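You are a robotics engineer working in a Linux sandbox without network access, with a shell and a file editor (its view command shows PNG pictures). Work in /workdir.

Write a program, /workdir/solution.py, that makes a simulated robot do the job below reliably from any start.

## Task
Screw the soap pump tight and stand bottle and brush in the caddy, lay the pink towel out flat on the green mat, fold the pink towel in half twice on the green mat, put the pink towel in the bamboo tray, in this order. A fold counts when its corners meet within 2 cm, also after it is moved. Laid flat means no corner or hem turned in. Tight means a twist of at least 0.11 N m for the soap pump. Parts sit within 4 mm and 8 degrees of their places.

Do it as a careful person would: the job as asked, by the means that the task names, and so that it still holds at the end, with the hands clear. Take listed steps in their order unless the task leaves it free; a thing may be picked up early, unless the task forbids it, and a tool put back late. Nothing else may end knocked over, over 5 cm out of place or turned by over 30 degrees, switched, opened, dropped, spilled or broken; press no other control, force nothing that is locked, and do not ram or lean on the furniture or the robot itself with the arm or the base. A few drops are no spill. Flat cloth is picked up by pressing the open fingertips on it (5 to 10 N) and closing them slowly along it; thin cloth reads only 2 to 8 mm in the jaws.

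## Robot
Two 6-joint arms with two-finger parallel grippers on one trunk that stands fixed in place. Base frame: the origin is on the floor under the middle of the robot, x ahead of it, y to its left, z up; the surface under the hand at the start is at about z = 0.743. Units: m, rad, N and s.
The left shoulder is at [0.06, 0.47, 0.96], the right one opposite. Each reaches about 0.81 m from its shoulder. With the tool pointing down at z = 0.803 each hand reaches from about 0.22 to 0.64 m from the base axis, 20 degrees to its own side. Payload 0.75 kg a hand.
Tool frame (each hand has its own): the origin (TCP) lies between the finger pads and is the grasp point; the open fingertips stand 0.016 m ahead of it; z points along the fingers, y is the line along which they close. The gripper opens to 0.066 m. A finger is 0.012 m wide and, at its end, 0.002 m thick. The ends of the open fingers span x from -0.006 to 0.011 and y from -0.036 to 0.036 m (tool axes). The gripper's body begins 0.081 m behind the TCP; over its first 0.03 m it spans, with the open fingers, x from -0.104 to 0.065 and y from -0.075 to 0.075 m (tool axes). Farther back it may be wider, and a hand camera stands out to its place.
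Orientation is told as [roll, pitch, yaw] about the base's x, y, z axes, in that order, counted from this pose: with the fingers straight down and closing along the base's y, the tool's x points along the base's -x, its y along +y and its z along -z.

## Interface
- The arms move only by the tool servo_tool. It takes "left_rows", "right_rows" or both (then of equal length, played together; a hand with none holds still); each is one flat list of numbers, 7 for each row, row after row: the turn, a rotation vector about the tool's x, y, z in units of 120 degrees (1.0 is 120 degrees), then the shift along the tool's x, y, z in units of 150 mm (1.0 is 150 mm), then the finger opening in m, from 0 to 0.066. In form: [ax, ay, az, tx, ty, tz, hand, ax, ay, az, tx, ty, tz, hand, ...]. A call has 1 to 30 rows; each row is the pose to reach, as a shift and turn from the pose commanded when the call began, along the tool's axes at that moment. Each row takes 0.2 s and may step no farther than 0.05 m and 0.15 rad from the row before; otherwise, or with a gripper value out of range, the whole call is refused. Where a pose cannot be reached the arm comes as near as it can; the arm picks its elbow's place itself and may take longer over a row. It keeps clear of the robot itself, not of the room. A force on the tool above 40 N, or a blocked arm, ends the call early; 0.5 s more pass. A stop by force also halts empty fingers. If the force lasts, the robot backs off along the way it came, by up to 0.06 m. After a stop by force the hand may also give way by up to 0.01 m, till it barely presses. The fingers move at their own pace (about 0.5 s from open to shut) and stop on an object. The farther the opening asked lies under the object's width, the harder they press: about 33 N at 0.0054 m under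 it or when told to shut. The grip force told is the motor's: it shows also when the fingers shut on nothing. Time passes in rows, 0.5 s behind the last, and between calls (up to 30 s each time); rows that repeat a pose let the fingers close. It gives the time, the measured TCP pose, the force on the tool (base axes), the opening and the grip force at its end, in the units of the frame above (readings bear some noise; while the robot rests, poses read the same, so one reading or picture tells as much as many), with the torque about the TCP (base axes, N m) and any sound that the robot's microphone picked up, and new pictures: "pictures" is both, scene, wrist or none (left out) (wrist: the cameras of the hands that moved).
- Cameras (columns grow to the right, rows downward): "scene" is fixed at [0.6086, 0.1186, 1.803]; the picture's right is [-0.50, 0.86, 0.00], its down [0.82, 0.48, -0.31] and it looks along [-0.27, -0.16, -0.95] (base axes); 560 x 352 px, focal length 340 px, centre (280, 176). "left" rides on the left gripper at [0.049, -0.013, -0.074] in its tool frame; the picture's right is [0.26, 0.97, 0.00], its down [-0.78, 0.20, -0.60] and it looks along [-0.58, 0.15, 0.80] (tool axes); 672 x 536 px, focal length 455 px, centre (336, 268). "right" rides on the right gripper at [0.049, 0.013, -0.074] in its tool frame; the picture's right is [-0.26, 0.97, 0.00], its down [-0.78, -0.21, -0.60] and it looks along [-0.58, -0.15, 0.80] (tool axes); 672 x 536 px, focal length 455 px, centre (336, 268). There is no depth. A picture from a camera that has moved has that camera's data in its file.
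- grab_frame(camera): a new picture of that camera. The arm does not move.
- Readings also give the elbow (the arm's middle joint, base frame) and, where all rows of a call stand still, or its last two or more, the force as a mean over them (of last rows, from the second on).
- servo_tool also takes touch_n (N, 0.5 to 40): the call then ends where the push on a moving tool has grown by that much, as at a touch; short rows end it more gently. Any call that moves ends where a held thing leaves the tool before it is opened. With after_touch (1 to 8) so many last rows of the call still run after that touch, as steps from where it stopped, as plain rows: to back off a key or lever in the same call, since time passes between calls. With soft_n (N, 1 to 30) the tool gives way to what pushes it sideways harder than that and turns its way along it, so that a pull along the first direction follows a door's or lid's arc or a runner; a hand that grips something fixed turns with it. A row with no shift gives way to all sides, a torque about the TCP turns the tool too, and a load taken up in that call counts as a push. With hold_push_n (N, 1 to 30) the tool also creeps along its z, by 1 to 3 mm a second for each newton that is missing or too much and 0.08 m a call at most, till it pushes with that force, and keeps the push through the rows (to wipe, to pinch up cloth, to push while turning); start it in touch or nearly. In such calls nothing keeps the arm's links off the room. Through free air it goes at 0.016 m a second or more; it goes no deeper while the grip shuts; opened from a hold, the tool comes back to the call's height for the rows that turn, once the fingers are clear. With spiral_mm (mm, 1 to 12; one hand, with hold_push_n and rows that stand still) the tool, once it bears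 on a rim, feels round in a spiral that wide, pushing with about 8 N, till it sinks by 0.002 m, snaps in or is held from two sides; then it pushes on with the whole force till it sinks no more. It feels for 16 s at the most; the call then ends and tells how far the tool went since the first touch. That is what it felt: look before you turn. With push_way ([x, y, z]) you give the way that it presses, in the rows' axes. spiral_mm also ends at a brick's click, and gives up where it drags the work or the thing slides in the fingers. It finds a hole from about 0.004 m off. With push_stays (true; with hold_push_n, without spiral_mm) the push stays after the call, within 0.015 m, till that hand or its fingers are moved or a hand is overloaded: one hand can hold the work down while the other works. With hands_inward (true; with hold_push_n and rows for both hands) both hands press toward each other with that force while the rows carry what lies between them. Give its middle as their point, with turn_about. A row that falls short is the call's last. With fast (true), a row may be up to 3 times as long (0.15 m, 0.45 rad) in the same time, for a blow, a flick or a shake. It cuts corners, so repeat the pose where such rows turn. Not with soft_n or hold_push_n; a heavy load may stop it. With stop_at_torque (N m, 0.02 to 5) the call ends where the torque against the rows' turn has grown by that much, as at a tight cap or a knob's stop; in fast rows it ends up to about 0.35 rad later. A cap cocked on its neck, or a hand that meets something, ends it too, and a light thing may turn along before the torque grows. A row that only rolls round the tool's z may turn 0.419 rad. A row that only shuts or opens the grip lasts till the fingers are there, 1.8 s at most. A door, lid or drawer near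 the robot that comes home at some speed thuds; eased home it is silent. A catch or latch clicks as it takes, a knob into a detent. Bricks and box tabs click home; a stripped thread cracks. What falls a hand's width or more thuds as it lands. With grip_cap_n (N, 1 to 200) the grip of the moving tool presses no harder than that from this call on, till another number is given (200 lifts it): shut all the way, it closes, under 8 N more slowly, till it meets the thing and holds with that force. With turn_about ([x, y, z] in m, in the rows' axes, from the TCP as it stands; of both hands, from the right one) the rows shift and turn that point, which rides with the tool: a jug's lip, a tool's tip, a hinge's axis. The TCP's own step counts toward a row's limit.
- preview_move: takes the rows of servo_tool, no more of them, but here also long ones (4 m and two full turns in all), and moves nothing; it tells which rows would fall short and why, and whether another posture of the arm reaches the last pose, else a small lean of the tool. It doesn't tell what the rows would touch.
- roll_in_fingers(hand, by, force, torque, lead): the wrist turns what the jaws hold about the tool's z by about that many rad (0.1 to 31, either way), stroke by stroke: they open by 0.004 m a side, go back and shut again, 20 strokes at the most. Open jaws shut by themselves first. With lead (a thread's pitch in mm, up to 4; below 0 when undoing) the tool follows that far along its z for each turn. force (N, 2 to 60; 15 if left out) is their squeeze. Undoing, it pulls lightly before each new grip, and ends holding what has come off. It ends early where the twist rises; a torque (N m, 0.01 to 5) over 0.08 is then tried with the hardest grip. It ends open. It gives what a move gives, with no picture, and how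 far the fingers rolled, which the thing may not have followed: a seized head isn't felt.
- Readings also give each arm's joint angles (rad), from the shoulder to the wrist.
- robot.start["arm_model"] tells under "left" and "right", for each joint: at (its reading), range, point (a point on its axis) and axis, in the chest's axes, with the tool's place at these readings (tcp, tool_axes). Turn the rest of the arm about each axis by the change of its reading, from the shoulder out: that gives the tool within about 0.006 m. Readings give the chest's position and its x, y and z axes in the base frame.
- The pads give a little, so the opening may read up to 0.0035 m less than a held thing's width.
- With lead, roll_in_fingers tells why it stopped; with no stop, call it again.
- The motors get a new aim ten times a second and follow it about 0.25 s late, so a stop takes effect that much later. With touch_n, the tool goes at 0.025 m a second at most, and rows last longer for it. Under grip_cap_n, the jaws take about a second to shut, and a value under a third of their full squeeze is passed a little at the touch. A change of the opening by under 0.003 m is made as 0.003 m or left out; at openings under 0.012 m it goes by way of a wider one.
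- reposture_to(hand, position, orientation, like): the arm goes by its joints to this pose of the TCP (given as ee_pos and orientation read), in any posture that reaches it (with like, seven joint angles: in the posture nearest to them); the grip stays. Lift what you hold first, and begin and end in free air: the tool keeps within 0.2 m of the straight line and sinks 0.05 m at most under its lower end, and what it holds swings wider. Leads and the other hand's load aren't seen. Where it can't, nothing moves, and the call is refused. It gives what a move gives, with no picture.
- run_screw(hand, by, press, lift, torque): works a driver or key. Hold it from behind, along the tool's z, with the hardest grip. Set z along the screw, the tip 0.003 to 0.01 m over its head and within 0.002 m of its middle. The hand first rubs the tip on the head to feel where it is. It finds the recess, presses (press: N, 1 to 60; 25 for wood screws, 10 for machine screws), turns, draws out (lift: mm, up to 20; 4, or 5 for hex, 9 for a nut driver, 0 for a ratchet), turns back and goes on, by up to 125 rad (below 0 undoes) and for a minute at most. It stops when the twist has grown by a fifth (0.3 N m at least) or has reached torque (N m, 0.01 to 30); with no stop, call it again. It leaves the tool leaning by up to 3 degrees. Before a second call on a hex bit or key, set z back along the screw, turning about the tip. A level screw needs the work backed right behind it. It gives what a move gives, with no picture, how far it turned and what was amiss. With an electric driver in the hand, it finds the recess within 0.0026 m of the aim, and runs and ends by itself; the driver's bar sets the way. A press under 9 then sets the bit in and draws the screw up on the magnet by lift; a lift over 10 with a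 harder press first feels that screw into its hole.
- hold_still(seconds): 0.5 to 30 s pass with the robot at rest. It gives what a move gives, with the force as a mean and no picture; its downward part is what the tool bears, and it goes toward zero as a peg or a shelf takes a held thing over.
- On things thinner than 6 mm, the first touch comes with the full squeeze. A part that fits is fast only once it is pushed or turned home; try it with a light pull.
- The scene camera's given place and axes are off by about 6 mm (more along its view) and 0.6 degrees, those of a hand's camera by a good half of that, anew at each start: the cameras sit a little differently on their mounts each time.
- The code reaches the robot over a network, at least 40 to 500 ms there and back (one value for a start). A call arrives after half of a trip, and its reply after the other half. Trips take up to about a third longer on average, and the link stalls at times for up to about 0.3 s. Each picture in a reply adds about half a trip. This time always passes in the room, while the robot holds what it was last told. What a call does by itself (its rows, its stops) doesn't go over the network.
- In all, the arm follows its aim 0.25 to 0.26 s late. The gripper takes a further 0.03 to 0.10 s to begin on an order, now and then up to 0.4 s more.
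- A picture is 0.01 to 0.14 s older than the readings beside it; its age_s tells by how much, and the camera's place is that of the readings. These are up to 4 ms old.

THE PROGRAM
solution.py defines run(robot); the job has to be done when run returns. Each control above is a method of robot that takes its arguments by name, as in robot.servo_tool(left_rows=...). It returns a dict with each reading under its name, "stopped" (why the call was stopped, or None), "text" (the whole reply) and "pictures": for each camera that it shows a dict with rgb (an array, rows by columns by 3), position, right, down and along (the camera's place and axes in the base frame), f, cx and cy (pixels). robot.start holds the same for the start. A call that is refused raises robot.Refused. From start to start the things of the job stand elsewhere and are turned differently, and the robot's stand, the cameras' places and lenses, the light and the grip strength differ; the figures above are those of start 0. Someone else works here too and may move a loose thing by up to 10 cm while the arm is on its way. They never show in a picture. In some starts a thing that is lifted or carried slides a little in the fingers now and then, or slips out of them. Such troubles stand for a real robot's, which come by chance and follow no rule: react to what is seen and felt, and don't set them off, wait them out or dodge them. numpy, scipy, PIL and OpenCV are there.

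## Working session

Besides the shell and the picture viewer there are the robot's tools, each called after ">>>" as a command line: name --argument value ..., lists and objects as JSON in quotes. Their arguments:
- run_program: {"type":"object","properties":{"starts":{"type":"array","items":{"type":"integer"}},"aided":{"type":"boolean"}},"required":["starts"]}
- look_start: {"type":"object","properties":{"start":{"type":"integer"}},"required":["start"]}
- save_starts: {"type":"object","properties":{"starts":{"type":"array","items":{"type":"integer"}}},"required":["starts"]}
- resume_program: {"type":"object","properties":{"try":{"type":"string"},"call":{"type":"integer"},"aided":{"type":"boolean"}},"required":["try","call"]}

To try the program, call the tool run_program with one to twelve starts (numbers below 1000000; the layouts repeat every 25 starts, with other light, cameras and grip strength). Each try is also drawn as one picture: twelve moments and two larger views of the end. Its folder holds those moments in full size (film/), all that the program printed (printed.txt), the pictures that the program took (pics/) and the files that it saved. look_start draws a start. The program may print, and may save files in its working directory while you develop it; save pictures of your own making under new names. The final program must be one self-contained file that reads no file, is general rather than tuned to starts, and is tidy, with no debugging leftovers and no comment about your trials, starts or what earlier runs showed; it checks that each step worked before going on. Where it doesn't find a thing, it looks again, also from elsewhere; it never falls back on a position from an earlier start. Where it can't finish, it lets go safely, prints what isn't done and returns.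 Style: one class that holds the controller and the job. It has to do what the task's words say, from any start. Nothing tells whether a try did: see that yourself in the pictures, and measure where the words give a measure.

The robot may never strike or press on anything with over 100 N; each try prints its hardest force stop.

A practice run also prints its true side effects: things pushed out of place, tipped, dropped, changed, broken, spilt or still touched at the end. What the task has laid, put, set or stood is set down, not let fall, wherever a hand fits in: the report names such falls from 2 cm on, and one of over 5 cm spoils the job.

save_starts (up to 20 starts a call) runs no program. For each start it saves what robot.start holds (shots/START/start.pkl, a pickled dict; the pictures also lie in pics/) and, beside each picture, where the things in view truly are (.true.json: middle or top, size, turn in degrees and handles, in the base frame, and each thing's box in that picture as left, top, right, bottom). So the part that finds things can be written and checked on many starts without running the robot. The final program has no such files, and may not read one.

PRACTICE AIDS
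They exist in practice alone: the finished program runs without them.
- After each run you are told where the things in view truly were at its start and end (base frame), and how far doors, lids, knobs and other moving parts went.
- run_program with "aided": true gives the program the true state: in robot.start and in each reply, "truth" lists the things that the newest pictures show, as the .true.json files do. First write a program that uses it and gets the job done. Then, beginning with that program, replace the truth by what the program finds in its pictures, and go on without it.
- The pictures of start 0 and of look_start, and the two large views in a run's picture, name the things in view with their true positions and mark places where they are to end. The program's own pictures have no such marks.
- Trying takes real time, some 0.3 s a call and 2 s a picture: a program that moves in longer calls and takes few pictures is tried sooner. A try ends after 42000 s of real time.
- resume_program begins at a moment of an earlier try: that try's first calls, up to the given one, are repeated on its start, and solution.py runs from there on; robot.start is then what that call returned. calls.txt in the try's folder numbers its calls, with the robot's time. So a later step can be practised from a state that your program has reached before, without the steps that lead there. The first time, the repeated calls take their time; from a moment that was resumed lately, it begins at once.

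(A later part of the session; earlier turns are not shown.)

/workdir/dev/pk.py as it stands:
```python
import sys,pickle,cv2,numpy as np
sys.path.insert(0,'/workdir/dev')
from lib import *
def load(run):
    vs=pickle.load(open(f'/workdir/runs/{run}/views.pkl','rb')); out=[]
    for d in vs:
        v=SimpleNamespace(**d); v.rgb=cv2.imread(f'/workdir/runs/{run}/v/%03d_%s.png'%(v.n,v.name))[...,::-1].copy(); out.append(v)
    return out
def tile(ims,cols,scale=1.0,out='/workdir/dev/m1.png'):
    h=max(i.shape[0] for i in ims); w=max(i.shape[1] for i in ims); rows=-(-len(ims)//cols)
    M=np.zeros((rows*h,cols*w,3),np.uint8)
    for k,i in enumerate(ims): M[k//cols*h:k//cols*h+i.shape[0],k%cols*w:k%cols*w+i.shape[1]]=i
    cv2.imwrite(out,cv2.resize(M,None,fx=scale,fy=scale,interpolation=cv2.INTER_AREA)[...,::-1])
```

View /workdir/dev/m1.png

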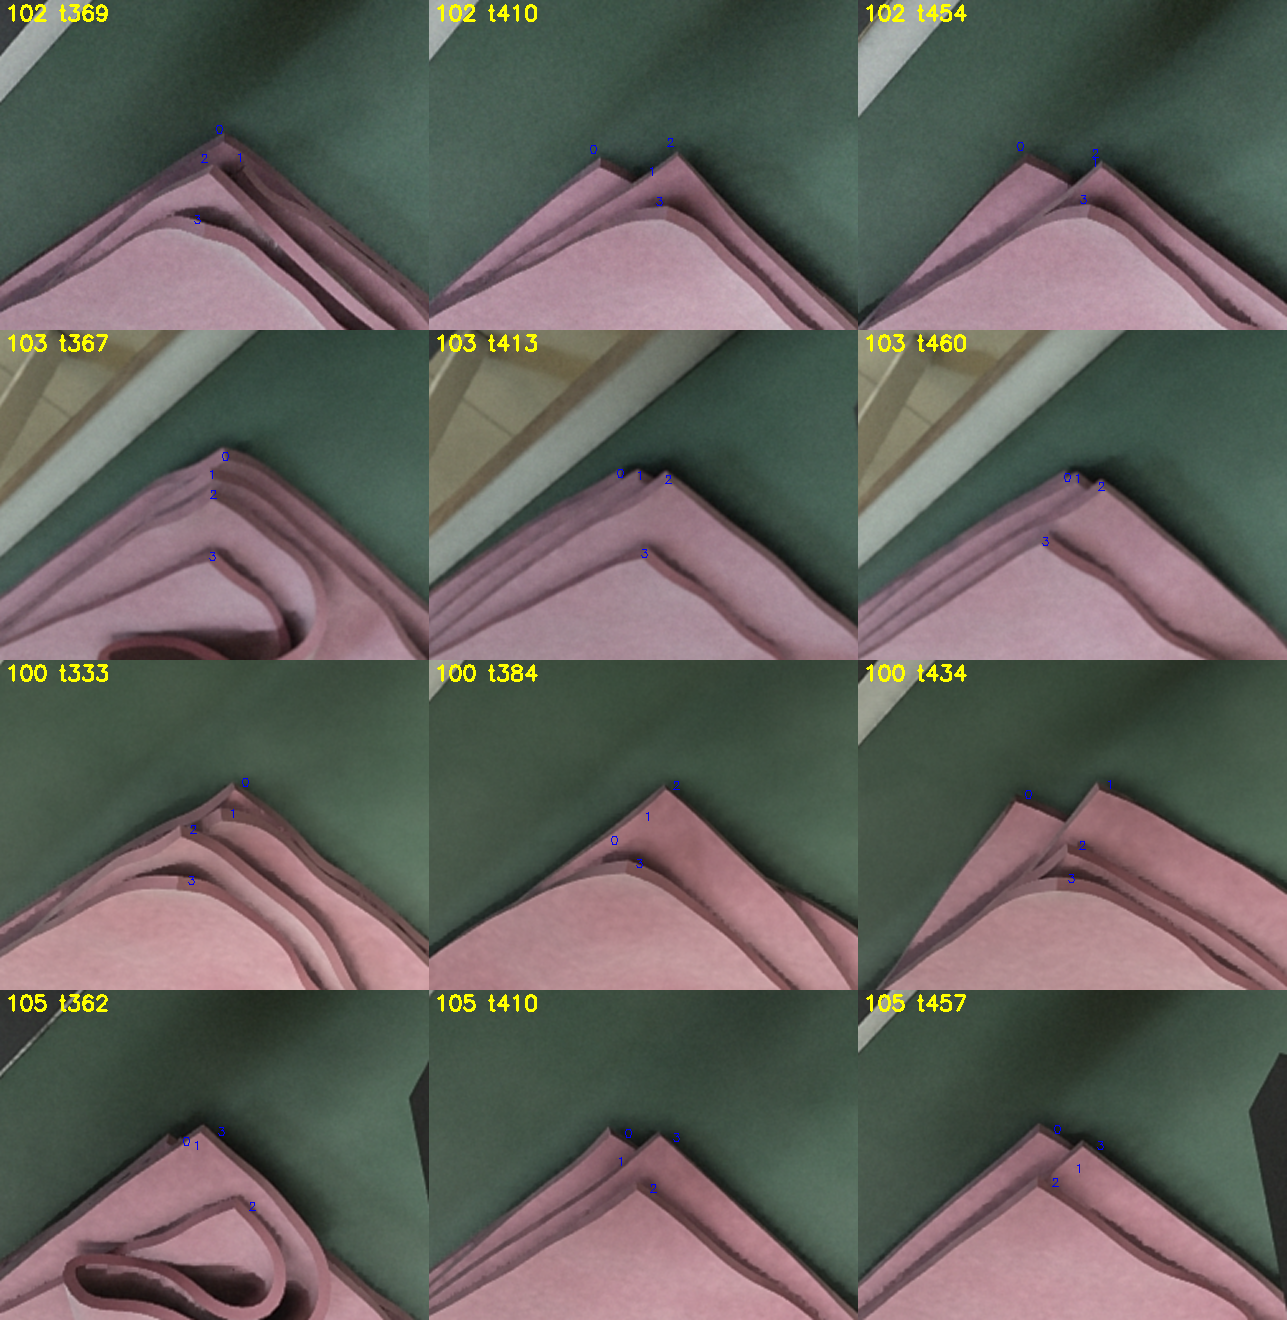

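```bash
cd /workdir/runs; for s in 101 104 107 6 108 103; do echo == $s; grep -E "\] width|\] press" 021_start$s/log.txt | sed -E 's/, / /g' | cut -c1-110 | head -$([ $s = 101 ] && echo 34 || echo 12); done; sed -n '/FLAT/,$p' 021_start107/log.txt | grep -E "TOWEL|option|FOLD|MOVED|corner|base|spine|width" | sed -E 's/TOWEL //; s/\], \[/|/g; s/\[\[//g; s/\]\]//g; s/, / /g' | cut -c1-150 | head -22
```

```text
== 101
[ 15.2] press [1.8] rise [-6.5] [[3.9 1.4 8.3]] F [1]
[ 24.9] width [2.5] [[1.3 1.0 0.5]]
[ 71.9] press [1.4] rise [-4.9] [[-0.2 0.0 6.2]] F [13]
[ 75.8] width [4.3] [[0.1 -2.1 6.1]]
[104.4] width [3.6 4.0] [[2.2 -0.8 1.9] [2.9 3.0 1.3]]
[127.5] press [0.9 0.2] rise [-4.9 -4.9] [[-2.5 1.5 5.9] [6.7 3.4 5.2]] F [12 0]
[131.9] width [6.5 4.0] [[5.3 -4.3 3.5] [-1.5 -0.8 3.7]]
[155.3] press [0.3 0.1] rise [-2.6 -2.5] [[-2.5 2.5 2.8] [0.1 -0.7 2.6]] F [13 10]
[159.3] width [9.0 6.8] [[2.5 -0.2 1.3] [-1.2 -2.1 2.3]]
[182.4] press [0.9 0.8] rise [-5.2 -4.8] [[1.6 -0.8 6.1] [1.2 -2.7 5.5]] F [8 9]
[186.4] width [4.3 4.0] [[1.1 -1.8 10.1] [0.3 -0.4 4.5]]
[210.1] press [0.8 0. ] rise [-2.7 -2.5] [[3.1 -1.9 3.5] [-0.4 -0.4 2.5]] F [12 17]
[214.6] width [4.0 4.0] [[1.0 -0.1 3.6] [2.8 -0.0 0.0]]
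[247.2] press [0.9 0.5] rise [-5.2 -5. ] [[-0.3 2.4 6.0] [0.3 -1.3 5.5]] F [14 9]
[251.2] width [6.8 8.3] [[1.3 -1.7 6.8] [-2.2 -1.4 -2.4]]
[274.8] press [0.9 0.2] rise [-2.7 -2.5] [[2.2 -1.5 3.6] [-0.7 -0.2 2.7]] F [8 11]
[278.8] width [7.6 4.3] [[0.0 1.2 1.9] [1.5 -0.7 4.7]]
[301.9] press [0.8 0.8] rise [-5.  -4.8] [[0.2 0.3 5.8] [-1.1 -0.3 5.6]] F [10 11]
[305.9] width [7.2 7.2] [[-0.9 1.3 1.3] [0.2 0.7 2.7]]
[329.1] press [0.5 2.8] rise [-2.7 -2.5] [[-0.2 0.2 3.2] [0.9 0.8 5.3]] F [18 17]
[333.7] width [7.9 5.8] [[-1.4 1.0 2.1] [-4.6 -3.6 -1.4]]
[356.9] press [0.5 0.8] rise [-4.8 -4.9] [[0.3 3.5 5.4] [0.6 0.2 5.7]] F [13 8]
[360.9] width [8.6 5.0] [[3.9 -1.6 8.6] [0.8 2.9 0.7]]
[384.5] press [ 0.4 -0.1] rise [-2.7 -2.5] [[2.0 -1.8 3.1] [-2.4 -3.9 2.4]] F [11 16]
[388.4] width [7.2 5.0] [[0.2 4.5 1.5] [-0.8 0.9 -1.0]]
[420.4] press [3.1 0.9] rise [-5. -5.] [[-0.9 -1.0 8.1] [-0.5 0.0 5.9]] F [10 7]
[424.4] width [7.2 4.0] [[2.0 0.4 5.5] [0.7 0.5 5.3]]
[454.2] press [ 1.  -2.1] rise [-5.5 -5.6] [[2.6 0.7 6.5] [-1.7 0.8 3.5]] F [12 9]
[454.9] press [-0.1 -0.1] rise [-4.6 -7.7] [[2.9 0.6 5.4] [0.3 1.8 5.5]] F [13 10]
[458.9] width [6.8 4.0] [[3.2 1.8 3.2] [0.4 -0.1 3.4]]
[485.7] press [-0.1] rise [-2.5] [[-2.3 0.5 2.4]] F [11]
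[489.7] width [10.1] [[3.0 -0.8 2.3]]
[523.9] press [-4.7] rise [-3.7] [[-2.1 -2.8 -1.0]] F [7]
[524.6] press [-0.1] rise [-8.3] [[-1.8 -2.7 3.6]] F [16]
== 104
[ 19.1] press [-1.6] rise [-6.5] [[2.2 -0.8 4.9]] F [2]
[ 25.9] width [6.5] [[-3.0 3.0 8.0]]
[121.1] press [2.] rise [-5.1] [[1.5 -0.5 7.1]] F [12]
[125.6] width [6.6] [[2.6 -2.7 2.7]]
[154.9] press [-0.1] rise [-4.2] [[2.9 -3.0 4.2]] F [5]
[161.2] width [0.0] [[3.6 -1.4 6.1]]
[170.6] press [-3.7] rise [-3.5] [[-0.7 0.2 -0.2]] F [3]
[171.7] press [-1.2] rise [-7.1] [[-0.7 0.2 2.3]] F [5]
[178.1] width [3.8] [[-0.1 0.4 -0.4]]
== 107
[ 16.6] press [-2.2] rise [-6.5] [[0.4 1.7 4.3]] F [4]
[ 28.2] width [8.3] [[1.4 0.3 5.2]]
[109.1] press [1.5] rise [-3.8] [[1.3 -3.2 5.2]] F [9]
[113.2] width [3.9] [[1.4 -2.8 3.8]]
[138.8] press [0.7] rise [-6.5] [[1.4 -5.0 7.2]] F [3]
[143.0] width [7.0] [[0.2 -1.1 3.6]]
[223.8] press [1.8] rise [-4.2] [[0.2 -1.7 6.0]] F [12]
[228.0] width [6.0] [[0.9 -0.3 -0.0]]
[253.7] press [0.1 1.5] rise [-4.5 -5.8] [[-0.3 1.4 4.6] [0.8 -0.4 7.3]] F [9 11]
[257.8] width [3.9 6.8] [[-1.3 1.5 -0.4] [4.2 0.6 5.7]]
[281.9] press [-0.3  3.5] rise [-2.5 -2.8] [[-1.4 -1.4 2.2] [2.3 -0.9 6.3]] F [12 20]
[286.0] width [8.1 4.7] [[1.3 -1.6 4.1] [5.1 3.0 5.5]]
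== 6
[356.2] width [4.3] [[2.6 -3.9 22.5]]
[438.9] width [4.3] [[2.5 1.6 7.0]]
[469.2] width [4.7 9.0] [[-2.2 -0.1 -4.6] [4.3 3.1 19.4]]
[499.1] width [9.0 4.3] [[-0.0 0.9 3.8] [-0.1 -0.7 5.5]]
[528.9] width [5.0 4.3] [[4.4 -2.2 13.9] [2.8 2.0 15.1]]
[559.2] width [4.0 9.0] [[1.8 -1.0 6.6] [-0.6 -2.8 6.5]]
[588.4] width [4.0 7.2] [[4.6 -4.1 18.0] [3.7 2.6 17.1]]
[627.9] width [4.0 7.6] [[0.7 -1.2 0.6] [4.1 4.5 21.4]]
== 108
[ 23.5] width [6.5] [[5.3 1.1 26.8]]
[ 81.1] width [3.8] [[0.7 3.6 13.1]]
[112.0] width [8.6 7.7] [[3.2 -0.7 9.0] [1.4 -0.1 6.8]]
[143.5] width [5.2 8.1] [[1.9 -3.1 9.7] [3.6 3.5 15.2]]
[175.6] width [4.1 5.2] [[2.2 -1.7 8.3] [1.3 0.2 7.3]]
[207.0] width [7.7 4.0] [[-0.6 -0.6 -1.3] [3.4 2.3 17.5]]
[239.3] width [6.8 5.0] [[1.6 -1.4 8.2] [0.8 -0.9 7.3]]
[280.3] width [4.0 6.5] [[2.4 -3.5 16.1] [4.7 4.0 19.9]]
[312.2] width [5.2 4.0] [[1.7 -2.1 6.4] [0.4 -0.3 6.1]]
[343.9] width [5.2 4.7] [[4.4 -3.9 20.1] [4.7 2.7 18.8]]
[375.5] width [5.0 4.0] [[-0.4 2.5 5.7] [1.7 1.0 8.3]]
[406.6] width [5.2 4.1] [[4.8 -3.2 19.0] [3.6 3.4 17.5]]
== 103
[ 29.7] width [7.0] [[6.1 -0.6 20.6]]
[127.3] width [6.3] [[1.2 -0.3 5.9]]
[160.9] width [4.0 5.5] [[1.1 -1.7 2.2] [-1.2 2.2 2.2]]
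[194.9] width [6.7 6.1] [[0.9 -0.4 9.1] [1.2 1.4 9.6]]
[228.2] width [7.8 5.3] [[-2.3 -1.0 -1.2] [4.0 4.4 19.4]]
[262.6] width [4.6 4.6] [[1.7 -1.4 7.2] [2.7 1.4 8.4]]
[303.0] width [6.1 6.3] [[-3.4 0.9 -4.7] [3.5 3.5 19.1]]
[341.5] width [6.5] [[2.4 1.9 12.1]]
[387.1] width [8.0] [[-0.3 -0.7 4.8]]
[433.2] width [8.6] [[-2.8 -3.6 4.6]]
[309.9] corners 249.1 249.1|268.4 -183.8|548.5 252.0|543.6 -187.1
[309.9] 287 -181 746|539 -184 746|546 253 746|252 248 746 0.94 0.768 tips 351 250 997|362 -182 1001 [65.8 66.0]
[321.2] width [3.9 4.7] -1.1 -1.7 1.4|0.8 1.9 2.1
[321.2] 287 -181 746|501 -177 775|504 249 778|257 250 746 0.86 0.79 tips 499 232 774|497 -166 775 [3.9 4.7]
[325.7] 287 -181 746|321 -176 760|301 255 764|257 250 746 0.5 0.776 tips 297 239 759|315 -164 760 [3.9 4.7]
[333.6] 287 -182 746|290 -178 764|272 252 763|257 250 746 0.5 0.77 tips 267 583 1061|268 -582 1062 [34.6 35.1]
[333.6] FOLD1 3 4 18|15 2 17
[341.3] option across (0.054 0.2 0.025)
[344.6] corner [ 271.3 -186.4  743. ]
[353.6] width [6.8] -0.4 -1.9 -1.5
[353.6] 295 -176 763|289 -131 814|272 252 763|257 250 746 0.48 0.814 tips 268 583 1064|323 -139 780 [65.5 6.8]
[356.9] 280 -209 937|285 -148 965|273 72 763|258 71 746 0.32 0.966 tips 268 583 1064|322 -166 938 [65.5 6.8]
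[356.9] base [252.7  70.2 743. ] [153.5 133.3] [-0.  1.  0.]
[361.5] 244 1 789|272 50 796|270 72 759|258 71 746 0.28 0.802 tips 268 584 1065|308 31 773 [65.5 7.0]
[371.6] 236 62 748|269 80 758|269 72 752|258 71 746 0.29 0.784 tips 268 586 1062|268 -585 1057 [65.5 35.1]
[371.6] FOLD2 37.6 0 0 0|-22 -9 2|11 1 6|11 9 12
[381.2] option stack (0.066 0.75 1)
[384.9] spine [ 327.  -146.2  743. ] [ 326.  -111.3  759. ]
[396.0] width [7.5] -1.4 1.4 3.2
[396.0] 236 62 748|268 80 757|269 72 752|258 71 746 0.26 0.804 tips 270 587 1062|324 -109 792 [65.5 7.5]
[399.5] 257 68 800|294 92 772|280 78 772|282 49 762 0.09 0.997 tips 270 587 1062|320 67 986 [65.5 7.5]
[400.6] 264 56 813|302 75 784|287 67 784|288 36 775 0.09 1.008 tips 270 587 1062|331 59 997 [65.5 7.5]
```

```bash
cd /workdir/dev; python3 - <<'E'
import sys; sys.path.insert(0,"/workdir/dev")
from pk import *
ims=[]
for run,ts in (('021_start104',(248.6,276.6,210.6)),('021_start106',(328.5,349.8,83.0)),('021_start105',(61.8,88.9))):
    vs=load(run)
    for t in ts:
        hv=[v for v in vs if v.name!='scene' and v.t<t]
        for v in (hv[-2],hv[-1]):
            im=v.rgb.copy(); cv2.putText(im,f'{run[-3:]} t{v.t:.0f} {v.name}',(5,30),0,1.,(255,255,0),2); ims.append(im)
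tile(ims,4,.48)
E
grep -hE "tip |length" ../runs/021_start104/log.txt | sed -n 10,18p | cut -c1-140
```

```text
[236.1] tip [435.6 -73.8 996. ] [[0.7, 0.7, -0.7], [0.0, 0.1, 0.4], [0.0, -1.0, 0.5]]
[243.2] tip [435.4 -76.1 996.1] [[0.2, 0.0, 0.2], [0.3, -0.0, -0.0], [0.3, -0.5, -0.0]]
[248.6] length 457 width 0.0
[264.0] tip [438.8 -81.  995.7] [[-0.2, -1.5, 0.9], [0.7, 0.4, -0.4], [0.5, 0.3, -0.2]]
[271.4] tip [438.8 -80.5 994.6] [[0.3, -0.6, 0.2], [0.4, -0.4, 0.0], [0.4, 0.2, -0.0]]
[276.6] length 459 width 0.0
[292.2] tip [441.9 -79.1 995. ] [[-0.2, -0.9, 1.0], [0.6, -0.0, -0.3], [0.7, 0.1, -0.4]]
[299.3] tip [442.2 -80.7 994. ] [[0.4, -0.3, 0.1], [0.4, -0.2, 0.1], [0.4, -0.5, 0.1]]
[304.6] length 460 width 0.0
```

View /workdir/dev/m1.png

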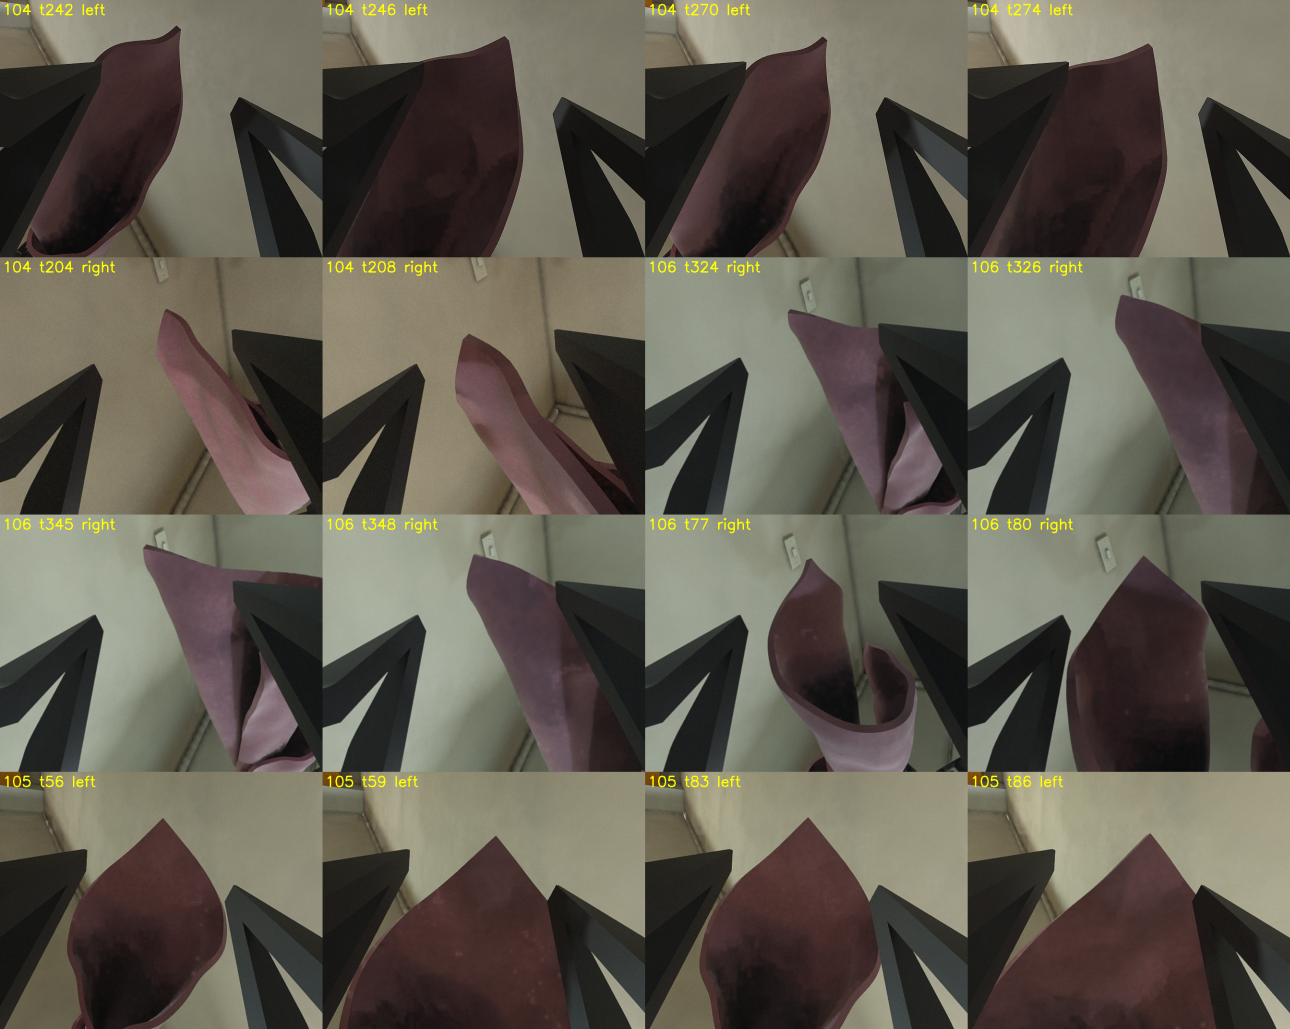

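```bash
cd /workdir/dev; python3 - <<'E'
import sys; sys.path.insert(0,"/workdir/dev")
from pk import *
ims=[]
for run,tg,tf in (('021_start100',304,326),('021_start102',346.6,363),('021_start103',341.5,361),('021_start107',353.6,371),('021_start101',489.7,506)):
    vs=load(run); r=[v for v in vs if v.name=='right']
    for v in ([v for v in r if v.t<tg-1][-1],[v for v in r if v.t>=tg-.2][0],[v for v in r if v.t>tf][0],[v for v in r if v.t>tf][-1 if run[-1]=='1' else 1]):
        im=v.rgb.copy(); cv2.putText(im,f'{run[-3:]} t{v.t:.0f} {v.name}',(5,30),0,1.,(255,255,0),2); ims.append(im)
tile(ims,4,.48)
E
```

```text
(no output)
```

View /workdir/dev/m1.png

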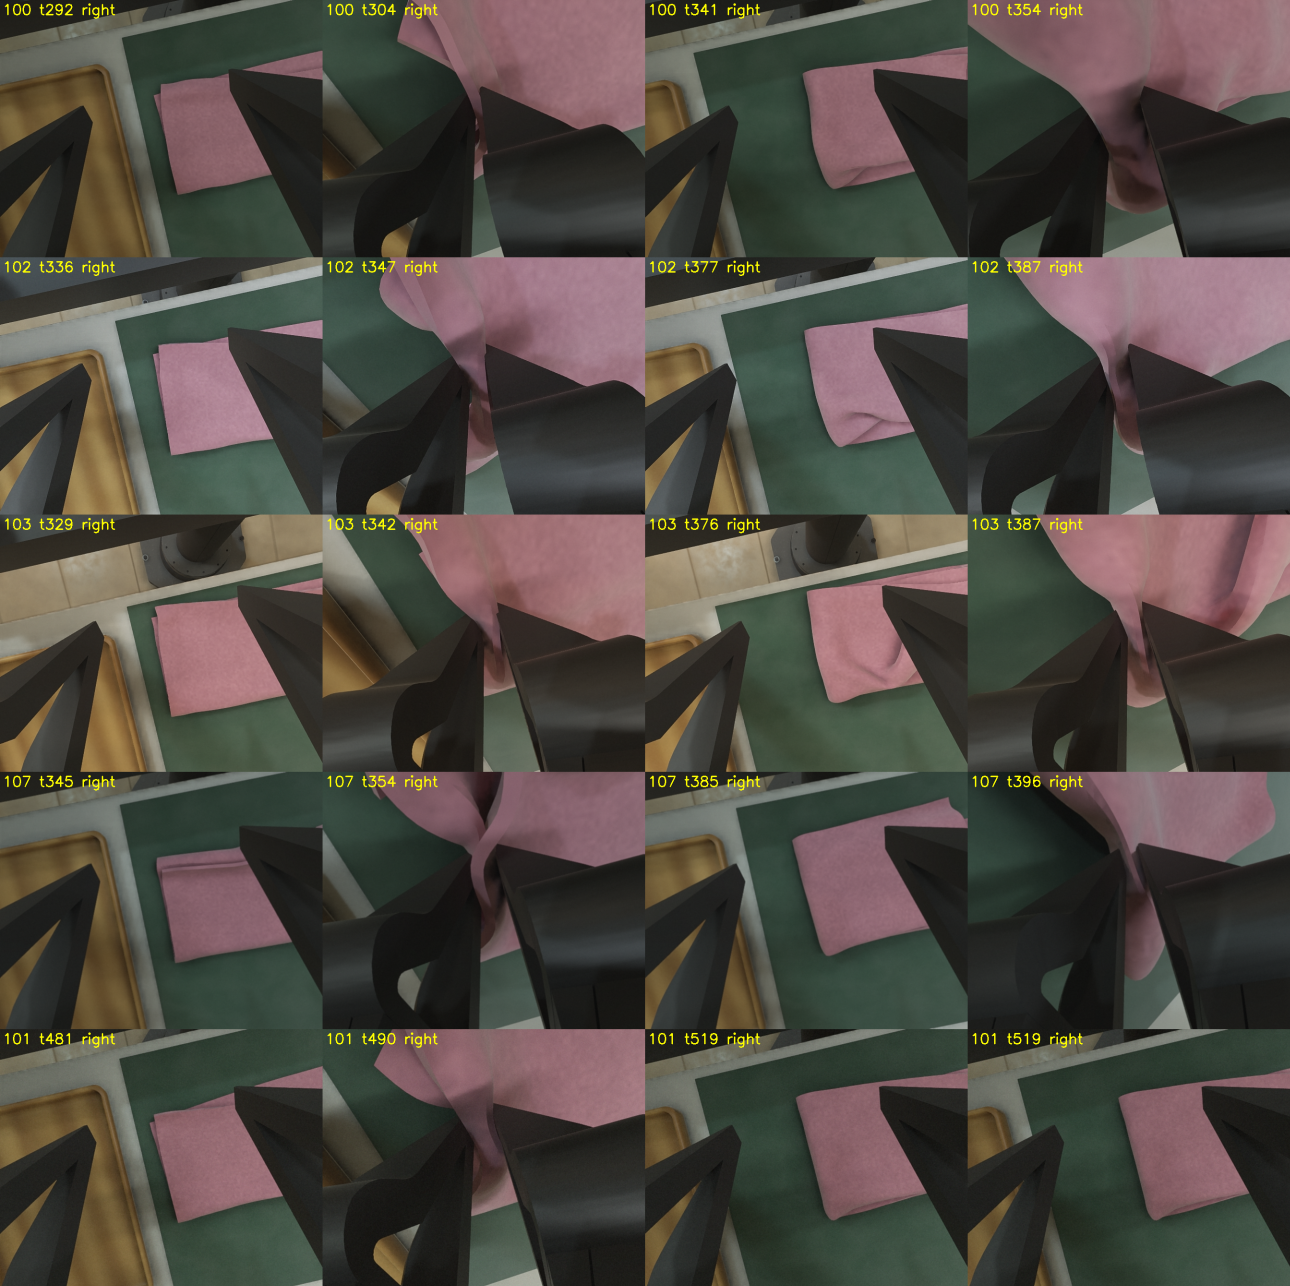

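```bash
cd /workdir/runs; head -24 021_start3/log.txt | cut -c1-170; echo; awk '{t=substr($0,2,5)+0} t>245 && t<300' 021_start4/log.txt | cut -c1-220; cat ../dev/src/b_things.py
```

```text
[ 29.5] mat [ 0.4279 -0.0035 -0.001 ]
[ 29.5]   see caddy [348.7, 334.0, 740.0] tilt 0 err [-2.3, 2.0, -0.0] q 0.00 
[ 29.5]   see soap bottle [634.2, 336.9, 740.0] tilt 0 err [-1.8, 1.9, -0.0] q 0.00 
[ 29.5]   see brush [462.5, 319.4, 740.0] tilt 0 err [-2.5, 2.4, 0.0] q 0.00 
[ 29.5]   see soap pump [548.2, 442.8, 759.5] tilt 103 err [-1.4, 2.9, 0.5] q 0.00 
[ 33.8]   see soap bottle [633.5, 337.9, 740.0] tilt 0 err [-2.5, 2.9, -0.0] q 0.00 
[ 36.5]   see soap bottle [632.8, 337.5, 740.0] tilt 0 err [-3.2, 2.5, -0.0] q 0.87 
[ 43.1]   see soap bottle [632.6, 337.9, 740.0] tilt 0 err [-3.4, 2.9, -0.0] q 0.92 
[ 44.2]   see soap bottle [633.0, 337.8, 740.0] tilt 0 err [-3.0, 2.7, -0.0] q 0.95 
[ 51.1]   see soap bottle [632.8, 337.5, 740.0] tilt 0 err [-3.2, 2.5, -0.0] q 0.86 
[ 57.7]   see soap bottle [633.3, 338.5, 740.0] tilt 0 err [-2.7, 3.5, -0.0] q 0.89 
[ 57.7] RETRY the soap bottle could not be approached
[ 64.9]   see soap bottle [633.8, 336.7, 740.0] tilt 0 err [-2.2, 1.7, -0.0] q 0.00 
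[ 67.5]   see soap bottle [632.7, 337.6, 740.0] tilt 0 err [-3.3, 2.6, -0.0] q 0.88 
[ 74.3]   see soap bottle [632.9, 337.8, 740.0] tilt 0 err [-3.1, 2.8, -0.0] q 0.90 
[ 75.4]   see soap bottle [633.1, 338.3, 740.0] tilt 0 err [-2.9, 3.3, -0.0] q 0.94 
[ 82.0]   see soap bottle [632.9, 337.3, 740.0] tilt 0 err [-3.1, 2.3, -0.0] q 0.86 
[ 83.0]   see soap bottle [632.2, 337.7, 740.0] tilt 0 err [-3.8, 2.7, -0.0] q 0.86 
[ 89.2]   see soap bottle [632.7, 337.8, 740.0] tilt 0 err [-3.3, 2.8, -0.0] q 0.93 
[ 90.6]   see soap bottle [633.2, 337.9, 740.0] tilt 0 err [-2.8, 2.8, -0.0] q 0.94 
[ 90.6] RETRY the soap bottle could not be approached
[ 97.8]   see soap bottle [634.5, 336.2, 740.0] tilt 0 err [-1.5, 1.2, -0.0] q 0.00 
[100.4]   see soap bottle [632.9, 337.7, 740.0] tilt 0 err [-3.1, 2.7, -0.0] q 0.85 
[107.3]   see soap bottle [632.7, 337.9, 740.0] tilt 0 err [-3.3, 2.9, -0.0] q 0.82 

[247.7] settled [ 0.4 -0.3 -0.2]
[247.7]   true (' pump', [455, 394, 833], -94.0, 0) ('caddy', [452, 424, 757], -177.0, 0) F [5.4, -0.2, -2.3] T [-0.08, -0.31, -0.03]
[256.5]   see soap bottle with its pump [459.5, 387.9, 747.8] tilt 1 err [3.9, -6.0, -2.2] q 0.92 moved [-0.2, 0.4, -0.6]
[256.5]   see caddy [456.5, 417.9, 739.4] tilt 0 err [4.5, -6.1, -0.6] q 1.00 moved [-0.1, 0.6, 0.2]
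[256.5] sunk [-1.7  0.1 25.7]
[256.5]   true (' pump', [455, 394, 804], -94.0, 0) ('caddy', [452, 424, 757], -177.0, 0) F [1.9, -0.8, 16.2] T [0.16, 0.39, 0.08]
[259.7]   see soap bottle with its pump [458.7, 387.2, 747.0] tilt 0 err [3.7, -6.8, -3.0] q 0.88 moved [0.9, -0.8, -0.5]
[261.2]   see caddy with the bottle [456.1, 417.5, 739.4] tilt 0 err [4.1, -6.5, -0.6] q 1.00 
[263.3]   see brush [656.1, 255.3, 740.0] tilt 0 err [5.1, -10.7, 0.0] q 0.00 
[266.4]   see brush [654.1, 257.2, 740.0] tilt 0 err [3.1, -8.7, 0.0] q 1.00 
[267.4]   see brush [654.6, 257.0, 740.0] tilt 0 err [3.6, -9.0, 0.0] q 1.00 
[269.7]   see brush [654.2, 257.2, 743.6] tilt 0 err [3.2, -8.8, 3.6] q 0.97 
[276.3] grip brush 28.3 [19.5  0.6 61. ]
[281.0] left 17 at [440.4 479.3 854.4] err [-1.6  2.  -0.1] F [-2.0, 0.5, -0.1] w 0.0 stopped in row 17 (left hand): the held thing left the tool; the commanded pose is now the measured one
[281.0] RETRY the brush slipped from the fingers
[288.7]   see caddy with the bottle [456.8, 417.4, 739.4] tilt 0 err [4.8, -6.6, -0.6] q 0.99 
[290.0]   see brush NONE
[291.9]   see brush [519.4, 297.8, 740.0] tilt 0 err [7.4, -12.2, 14.0] q 0.00 
[294.8]   see brush NONE
[296.6]   see brush NONE
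[297.9]   see brush NONE
[299.8]   see brush NONE
# ---------------------------------------------------------------- the small things in pictures

def lathed(*rings, middle=(0.0, 0.0)):
    """Points of a convex round body, from rings of (radius, height) in millimetres."""
    around = np.array([level(angle) for angle in np.linspace(0, 2 * np.pi, 24, endpoint=False)])
    return np.vstack([radius * around + [*middle, height] for radius, height in rings]) / 1000


def rounded_box(half_x, half_y, radius, bottom, top, x=0.0):
    return np.vstack([lathed((radius, bottom), (radius, top), middle=(x + i * (half_x - radius), k * (half_y - radius)))
                      for i in (-1, 1) for k in (-1, 1)])


def black(bright, red, blue):
    neutral = (np.abs(red) < 0.14) & (np.abs(red + blue - 0.04) < 0.2)
    return [neutral & (bright < limit) for limit in (0.3, 0.4, 0.5, 0.62, 0.76, 0.92)]


def slate(bright, red, blue):
    neutral = (np.abs(red) < 0.16) & (np.abs(red + blue - 0.06) < 0.18)
    return [neutral & (bright * np.exp(4 * (red - blue)) < limit) for limit in (0.36, 0.45, 0.55, 0.66, 0.78, 0.92)]


def amber(bright, red, blue):
    return [(red - blue > 2 * limit) & (red > limit) & (blue < -0.03) & (bright < 0.9) for limit in (0.13, 0.2, 0.28)]


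def wooden(bright, red, blue):
    return [(red - blue > limit) & (red > 0.08) & (red < 0.34) & (red + blue < 0) & (bright > 0.45) for limit in (0.3, 0.42)]


def resting(height, tilt, roll, count, period=2 * np.pi):
    """The poses in which a thing can rest on the table, turned in so many steps."""
    return [(height * UP, about_z(period * k / count) @ about_y(tilt) @ about_z(roll)) for k in range(count)]


def shape_of(name, parts, masks, contrast, poses, columns, width=0.0, bulk=(), holes=(), cover=()):
    """A thing as convex parts, with how its colour stands out and the poses in which it rests.

    Columns (middle, radius) enclose it; bulk is more of it in other colours; cover may hide the parts."""
    return SimpleNamespace(name=name, parts=parts, masks=masks, contrast=contrast, poses=poses, columns=columns,
                           width=width, bulk=list(bulk), holes=holes, cover=cover, middle=np.vstack(parts).mean(0))


SHOULDER = lathed((25, 69), (25, 78), (22.8, 85.5), (17.2, 90.5), (12, 94))
BOTTLE = shape_of("soap bottle", [SHOULDER, lathed((10, 90), (10, 108))], amber, [0.8, -1, -0.2], resting(0, 0, 0, 1),
                  [([0, 0, 0.082], 0.026)], 0.049, [lathed((26, 0), (26, 85), (12, 108))])
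DISPENSER = shape_of("soap bottle with its pump", [SHOULDER], amber, BOTTLE.contrast, BOTTLE.poses,
                     [([0, 0, 0.112], 0.028)], 0.031, BOTTLE.bulk + [lathed((17, 90), (17, 140))],
                     cover=[lathed((17, 93), (17, 116), (11, 138))])
BRUSH = shape_of("brush", [lathed((18.5, 22), (18.5, 34)), lathed((8, 36), (13.5, 48), (15, 56), (13.4, 62), (7, 66))],
                 wooden, [1, 0, -1], resting(0, 0, 0, 1), [([0, 0, 0.047], 0.02)], 0.029, [lathed((20, 0), (20, 34))])
PUMP = shape_of("soap pump", [lathed((15.7, 0), (15.7, 17), (13.5, 21)), lathed((4.5, 20), (4.5, 36)),
                              lathed((9.7, 33.7), (9.7, 42.8)), rounded_box(13.4, 3, 1, 36.8, 41.8, 13.4)],
                black, [0, -1, 0], resting(0, 0, 0, 12) + resting(0.0195, 1.79, 1.32, 18) + resting(0.0195, 1.79, -1.32, 18),
                [([0, 0, 0.012], 0.02), ([0.012, 0, 0.035], 0.016)], 0.031)
ROUND_PUMP = shape_of("pump without its nozzle", PUMP.parts[:-1], black, PUMP.contrast, [], [])
CADDY = shape_of("caddy", [rounded_box(68, 34, 12, 0, 34)], slate, [-2.2, 0, 1.2], resting(0, 0, 0, 15, np.pi),
                 [([x, 0, -0.004], 0.04) for x in (-0.036, 0, 0.036)],
                 holes=[lathed((26, 33.5), middle=(30, 0)), lathed((20, 33.5), middle=(-36, 0))])
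IN_HOLE = [lathed((26.5, 30), (26.5, 93), (17, 102), (17, 124), (11, 146), middle=(30, 0))]
FILLED = shape_of("caddy with the bottle", CADDY.parts, slate, CADDY.contrast, resting(0, 0, 0, 30),
                  CADDY.columns + [([0.03, 0, 0.12], 0.028)], bulk=IN_HOLE, holes=CADDY.holes[1:], cover=IN_HOLE)
TRAY = shape_of("tray", [rounded_box(145, 105, 4, 0, 22)], wooden, [1, 0, -1], resting(0, 0, 0, 18, np.pi), [])
SHAPES = {shape.name: shape for shape in (CADDY, FILLED, BOTTLE, DISPENSER, BRUSH, PUMP, TRAY)}
HOLES = {DISPENSER.name: np.array([0.030, 0, 0.034]), BRUSH.name: np.array([-0.036, 0, 0.034])}
NECK = np.array([0, 0, 0.108])
SCREWED = np.array([0, 0, 0.096])   # the pump's lower rim over the bottle's foot
COLLAR_GRIP = 0.0215        # of the TCP over the pump's lower rim
# How far a fit may stray from a pose (shift and turn): seen from afar, from close by, and in the fingers.
ON_TABLE = np.array([0.008, 0.008, 0.0008, 0.003, 0.003, 0.2])
CLOSE_BY = np.array([0.008, 0.008, 0.004, 0.003, 0.003, 0.1])
IN_HAND = np.array([0.003, 0.003, 0.003, 0.006, 0.006, 0.06])


def placed(pose, points):
    return pose[0] + points @ pose[1].T


def in_frame(frame, pose):
    return (pose[0] - frame[0]) @ frame[1], frame[1].T @ pose[1]


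def compose(frame, pose):
    return placed(frame, pose[0]), frame[1] @ pose[1]


def alike(first, second, distance, angle):
    return norm(first[0] - second[0]) < distance and norm(turn_of(first[1].T @ second[1])) < angle


def gripper_points(opening):
    """Points on the fingers, the body and the camera of a gripper (tool axes)."""
    fingers = [[x, side * (opening / 2 + y), TIP - h] for h in np.arange(0, 0.095, 0.012) for side in (1, -1)
               for x in (-0.003 - 0.37 * h, 0.009 + 0.2 * h) for y in (0, 0.002 + 0.42 * h)]
    body = [[x, y, z] for x in np.linspace(-0.104, 0.065, 8) for y in np.linspace(-0.075, 0.075, 7) for z in (-0.081, -0.13)]
    return np.array(fingers + body + [[x, y, -0.062] for x in (0.04, 0.065) for y in (-0.03, 0, 0.03)])


def hulls(view, parts):
    """For each convex part, the points that make its outline in a picture, and their pixels."""
    for part in parts:
        pixels = project(view, part).astype(np.float32)
        order = cv2.convexHull(pixels, returnPoints=False)[:, 0]
        yield part[order], pixels[order]


def silhouette(view, parts):
    mask = np.zeros(view.rgb.shape[:2], np.uint8)
    for _, pixels in hulls(view, parts):
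        cv2.fillConvexPoly(mask, np.int32(np.clip(pixels, -2000, 2000) * 8), 1, shift=3)
    return mask > 0


def contour(view, parts):
    """Points along the outline of a body, and the outward direction of each in the picture."""
    shapes, points, normals = list(hulls(view, parts)), [], []
    for corners, pixels in shapes:
        corners, pixels = np.vstack([corners, corners[:1]]), np.vstack([pixels, pixels[:1]])
        steps = np.diff(pixels, axis=0)
        marks = np.r_[0, np.cumsum(norm(steps))]
        along = np.arange(0.5, marks[-1], max(2.5, marks[-1] / 120))
        edge = np.searchsorted(marks, along) - 1
        spots = corners[edge] + (corners[edge + 1] - corners[edge]) * ((along - marks[edge]) / norm(steps)[edge])[:, None]
        outward = unit(steps[edge])[:, ::-1] * [1, -1]
        free = [all(cv2.pointPolygonTest(hull, tuple(pixel), False) < 0 for _, hull in shapes)
                for pixel in project(view, spots) + 2 * outward]
        points.append(spots[free])
        normals.append(outward[free])
    return np.vstack(points), np.vstack(normals)


def fit_outline(view, shape, pose, spread, hidden=False, reach=0.008):
    """Moves a shape's pose until its outline lies on the edges in a picture.

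    Returns the pose and the share of the visible outline that met an edge."""
    image = np.log(cv2.GaussianBlur(view.rgb.astype(np.float32), (0, 0), 0.8) + 8) @ np.float32(shape.contrast)
    hidden = (finger_mask(view) | hidden | silhouette(view, [placed(pose, part) for part in shape.cover])).astype(np.float32)
    centre, axes, change = placed(pose, shape.middle), pose[1], np.zeros(6)

    def moved(x):
        turned = turn(x[3:]) @ axes
        return centre + x[:3] - turned @ shape.middle, turned

    for reach in np.maximum(np.array([reach, reach / 2, 0.002, 0.001]) * view.f / norm(centre - view.position), 2):
        groups = [shape.parts] + [[hole] for hole in shape.holes]
        points, normals = map(np.vstack, zip(*(contour(view, [placed(pose, part) for part in group]) for group in groups)))
        pixels, steps = project(view, points), np.arange(-reach - 1, reach + 1.1, 0.5)
        across = pixels[:, None] + normals[:, None] * steps[:, None]
        fall = -(np.gradient(sample(image, across), axis=1) * (sample(hidden, across) == 0))[:, 1:-1]
        visible = within(image, pixels, 4) & (sample(hidden, pixels) == 0)
        good = visible & (fall.max(1) > 0.015)
        found = pixels + normals * (steps[1] + 0.5 * peak_places(fall))[:, None]
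        local = (points - pose[0]) @ pose[1]

        def misfit(x):
            return np.sum((project(view, placed(moved(x), local)) - found) * normals, 1)[good]

        def robust(x):
            values = 3 * misfit(x) / reach
            return np.r_[5 * x / spread, np.sign(values) * reach / 3 * np.sqrt(np.log1p(values ** 2))]

        change = least_squares(robust, change, x_scale=spread, max_nfev=12).x
        pose = moved(change)
    return pose, np.sum(np.abs(misfit(change)) < reach) / max(visible.sum(), 0.3 * len(points))


def ground_height(mat, point):
    return MAT_Z if np.all(np.abs(((point - at_height(mat, 0)) @ about_z(mat[2]))[:2]) < MAT_HALF) else TABLE_Z


def centroid(mask):
    moments = cv2.moments(mask.view(np.uint8), True)
    return np.array([moments["m10"], moments["m01"]]) / max(moments["m00"], 1)


def showing(view, shape, pose):
    """The pixels in which a thing shows its own colour."""
    parts, cover = (silhouette(view, [placed(pose, part) for part in group]) for group in (shape.parts, shape.cover))
    return parts & ~cover


def match_blob(view, shape, blob, visible, mat):
    """The resting poses that put a thing's silhouette on a blob, each after its overlap with it."""
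    middle, pixel, area = shape.middle, centroid(blob), np.count_nonzero(blob)
    options = []
    for origin, axes in shape.poses:
        height = placed((origin, axes), middle)[2]
        height += ground_height(mat, on_plane(view, pixel, TABLE_Z + height))
        spot = on_plane(view, pixel, height)
        drawn = showing(view, shape, (spot - axes @ middle, axes)) & visible
        if not (0.2 < spot[0] < 0.84 and (-0.6 if shape is TRAY else -0.27) < spot[1] < 0.62 and 0.4 < np.count_nonzero(drawn) / area < 2.5):
            break
        pose = on_plane(view, 2 * pixel - centroid(drawn), height) - axes @ middle, axes
        drawn = showing(view, shape, pose) & visible
        options.append((np.count_nonzero(drawn & blob) / np.count_nonzero(drawn | blob), pose))
    return options


def find(view, shape, mat, hidden=False):
    """The pose of a thing that rests on the table in a picture, or None."""
    visible, options = ~(finger_mask(view) | hidden), []
    bright, red, blue = colours(view.rgb, view.white, 0.7)
    for mask in shape.masks(bright, red, blue):
        for blob in blobs(opened(mask & visible, 3 if view.name == "scene" else 5), 25)[:12]:
            blob = silhouette_of(blob)
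            if shape.masks is not amber or np.median(red[blob]) > 0.3:
                options += match_blob(view, shape, blob, visible, mat)
    ranked, options = sorted(options, key=lambda option: -option[0]), []
    for overlap, pose in ranked:
        if overlap > 0.55 and len(options) < 4 and not any(alike(pose, other, 0.004, 0.4) for _, other in options):
            options.append((overlap, pose))
    if shape is CADDY:
        options += [(overlap, (pose[0], pose[1] @ about_z(np.pi))) for overlap, pose in options]
    fits = [(overlap, *fit_outline(view, shape, pose, ON_TABLE, hidden)) for overlap, pose in options]
    _, pose, quality = max(fits, key=lambda fit: fit[0] + 2 * fit[2], default=(0, None, 0))
    return pose if quality > 0.6 else None


def silhouette_of(blob):
    return cv2.fillPoly(np.zeros(blob.shape, np.uint8), [np.int32(outline(blob))], 1) > 0


def facing_nozzle(view, foot):
    """The axes of an upright pump, from where the colour of its head reaches out beyond its round parts."""
    foot = fit_outline(view, ROUND_PUMP, (foot, np.eye(3)), CLOSE_BY / 2, reach=0.004)[0][0]
    bright, red, blue = colours(view.rgb, view.white)
    image = np.dstack([np.log(bright), 4 * red, 4 * blue])
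    difference = image - np.median(sample(image, project(view, foot + lathed((5, 42.8)))), 0)
    body = silhouette(view, [foot + part * [1.13, 1.13, 1] for part in ROUND_PUMP.parts + [lathed((15.7, -4), (15.7, 0))]])
    likeness = np.clip(0.6 - norm(np.maximum(difference, [0, -9, -9])), -0.1, 0.3) * ~(finger_mask(view) | body)
    frames = [about_z(angle) for angle in np.radians(np.arange(0, 360, 8))]
    scores = [likeness[silhouette(view, [placed((foot, axes), PUMP.parts[-1])])].sum() for axes in frames]
    return frames[np.argmax(gaussian_filter1d(scores, 1.0, mode="wrap"))]
```

```bash
cd /workdir/dev; python3 - <<'E'
import sys; sys.path.insert(0,"/workdir/dev")
from pk import *
ims=[]
for run,a,b,n in (('021_start3',30,50,4),('021_start4',262,292,8)):
    vs=[v for v in load(run) if a<v.t<b][:n]
    for v in vs:
        im=v.rgb.copy(); cv2.putText(im,f'{run[-3:]} t{v.t:.0f} {v.name} n{v.n}',(5,30),0,1.,(255,255,0),2); ims.append(im)
tile(ims,4,.48)
E
```

```text
(no output)
```

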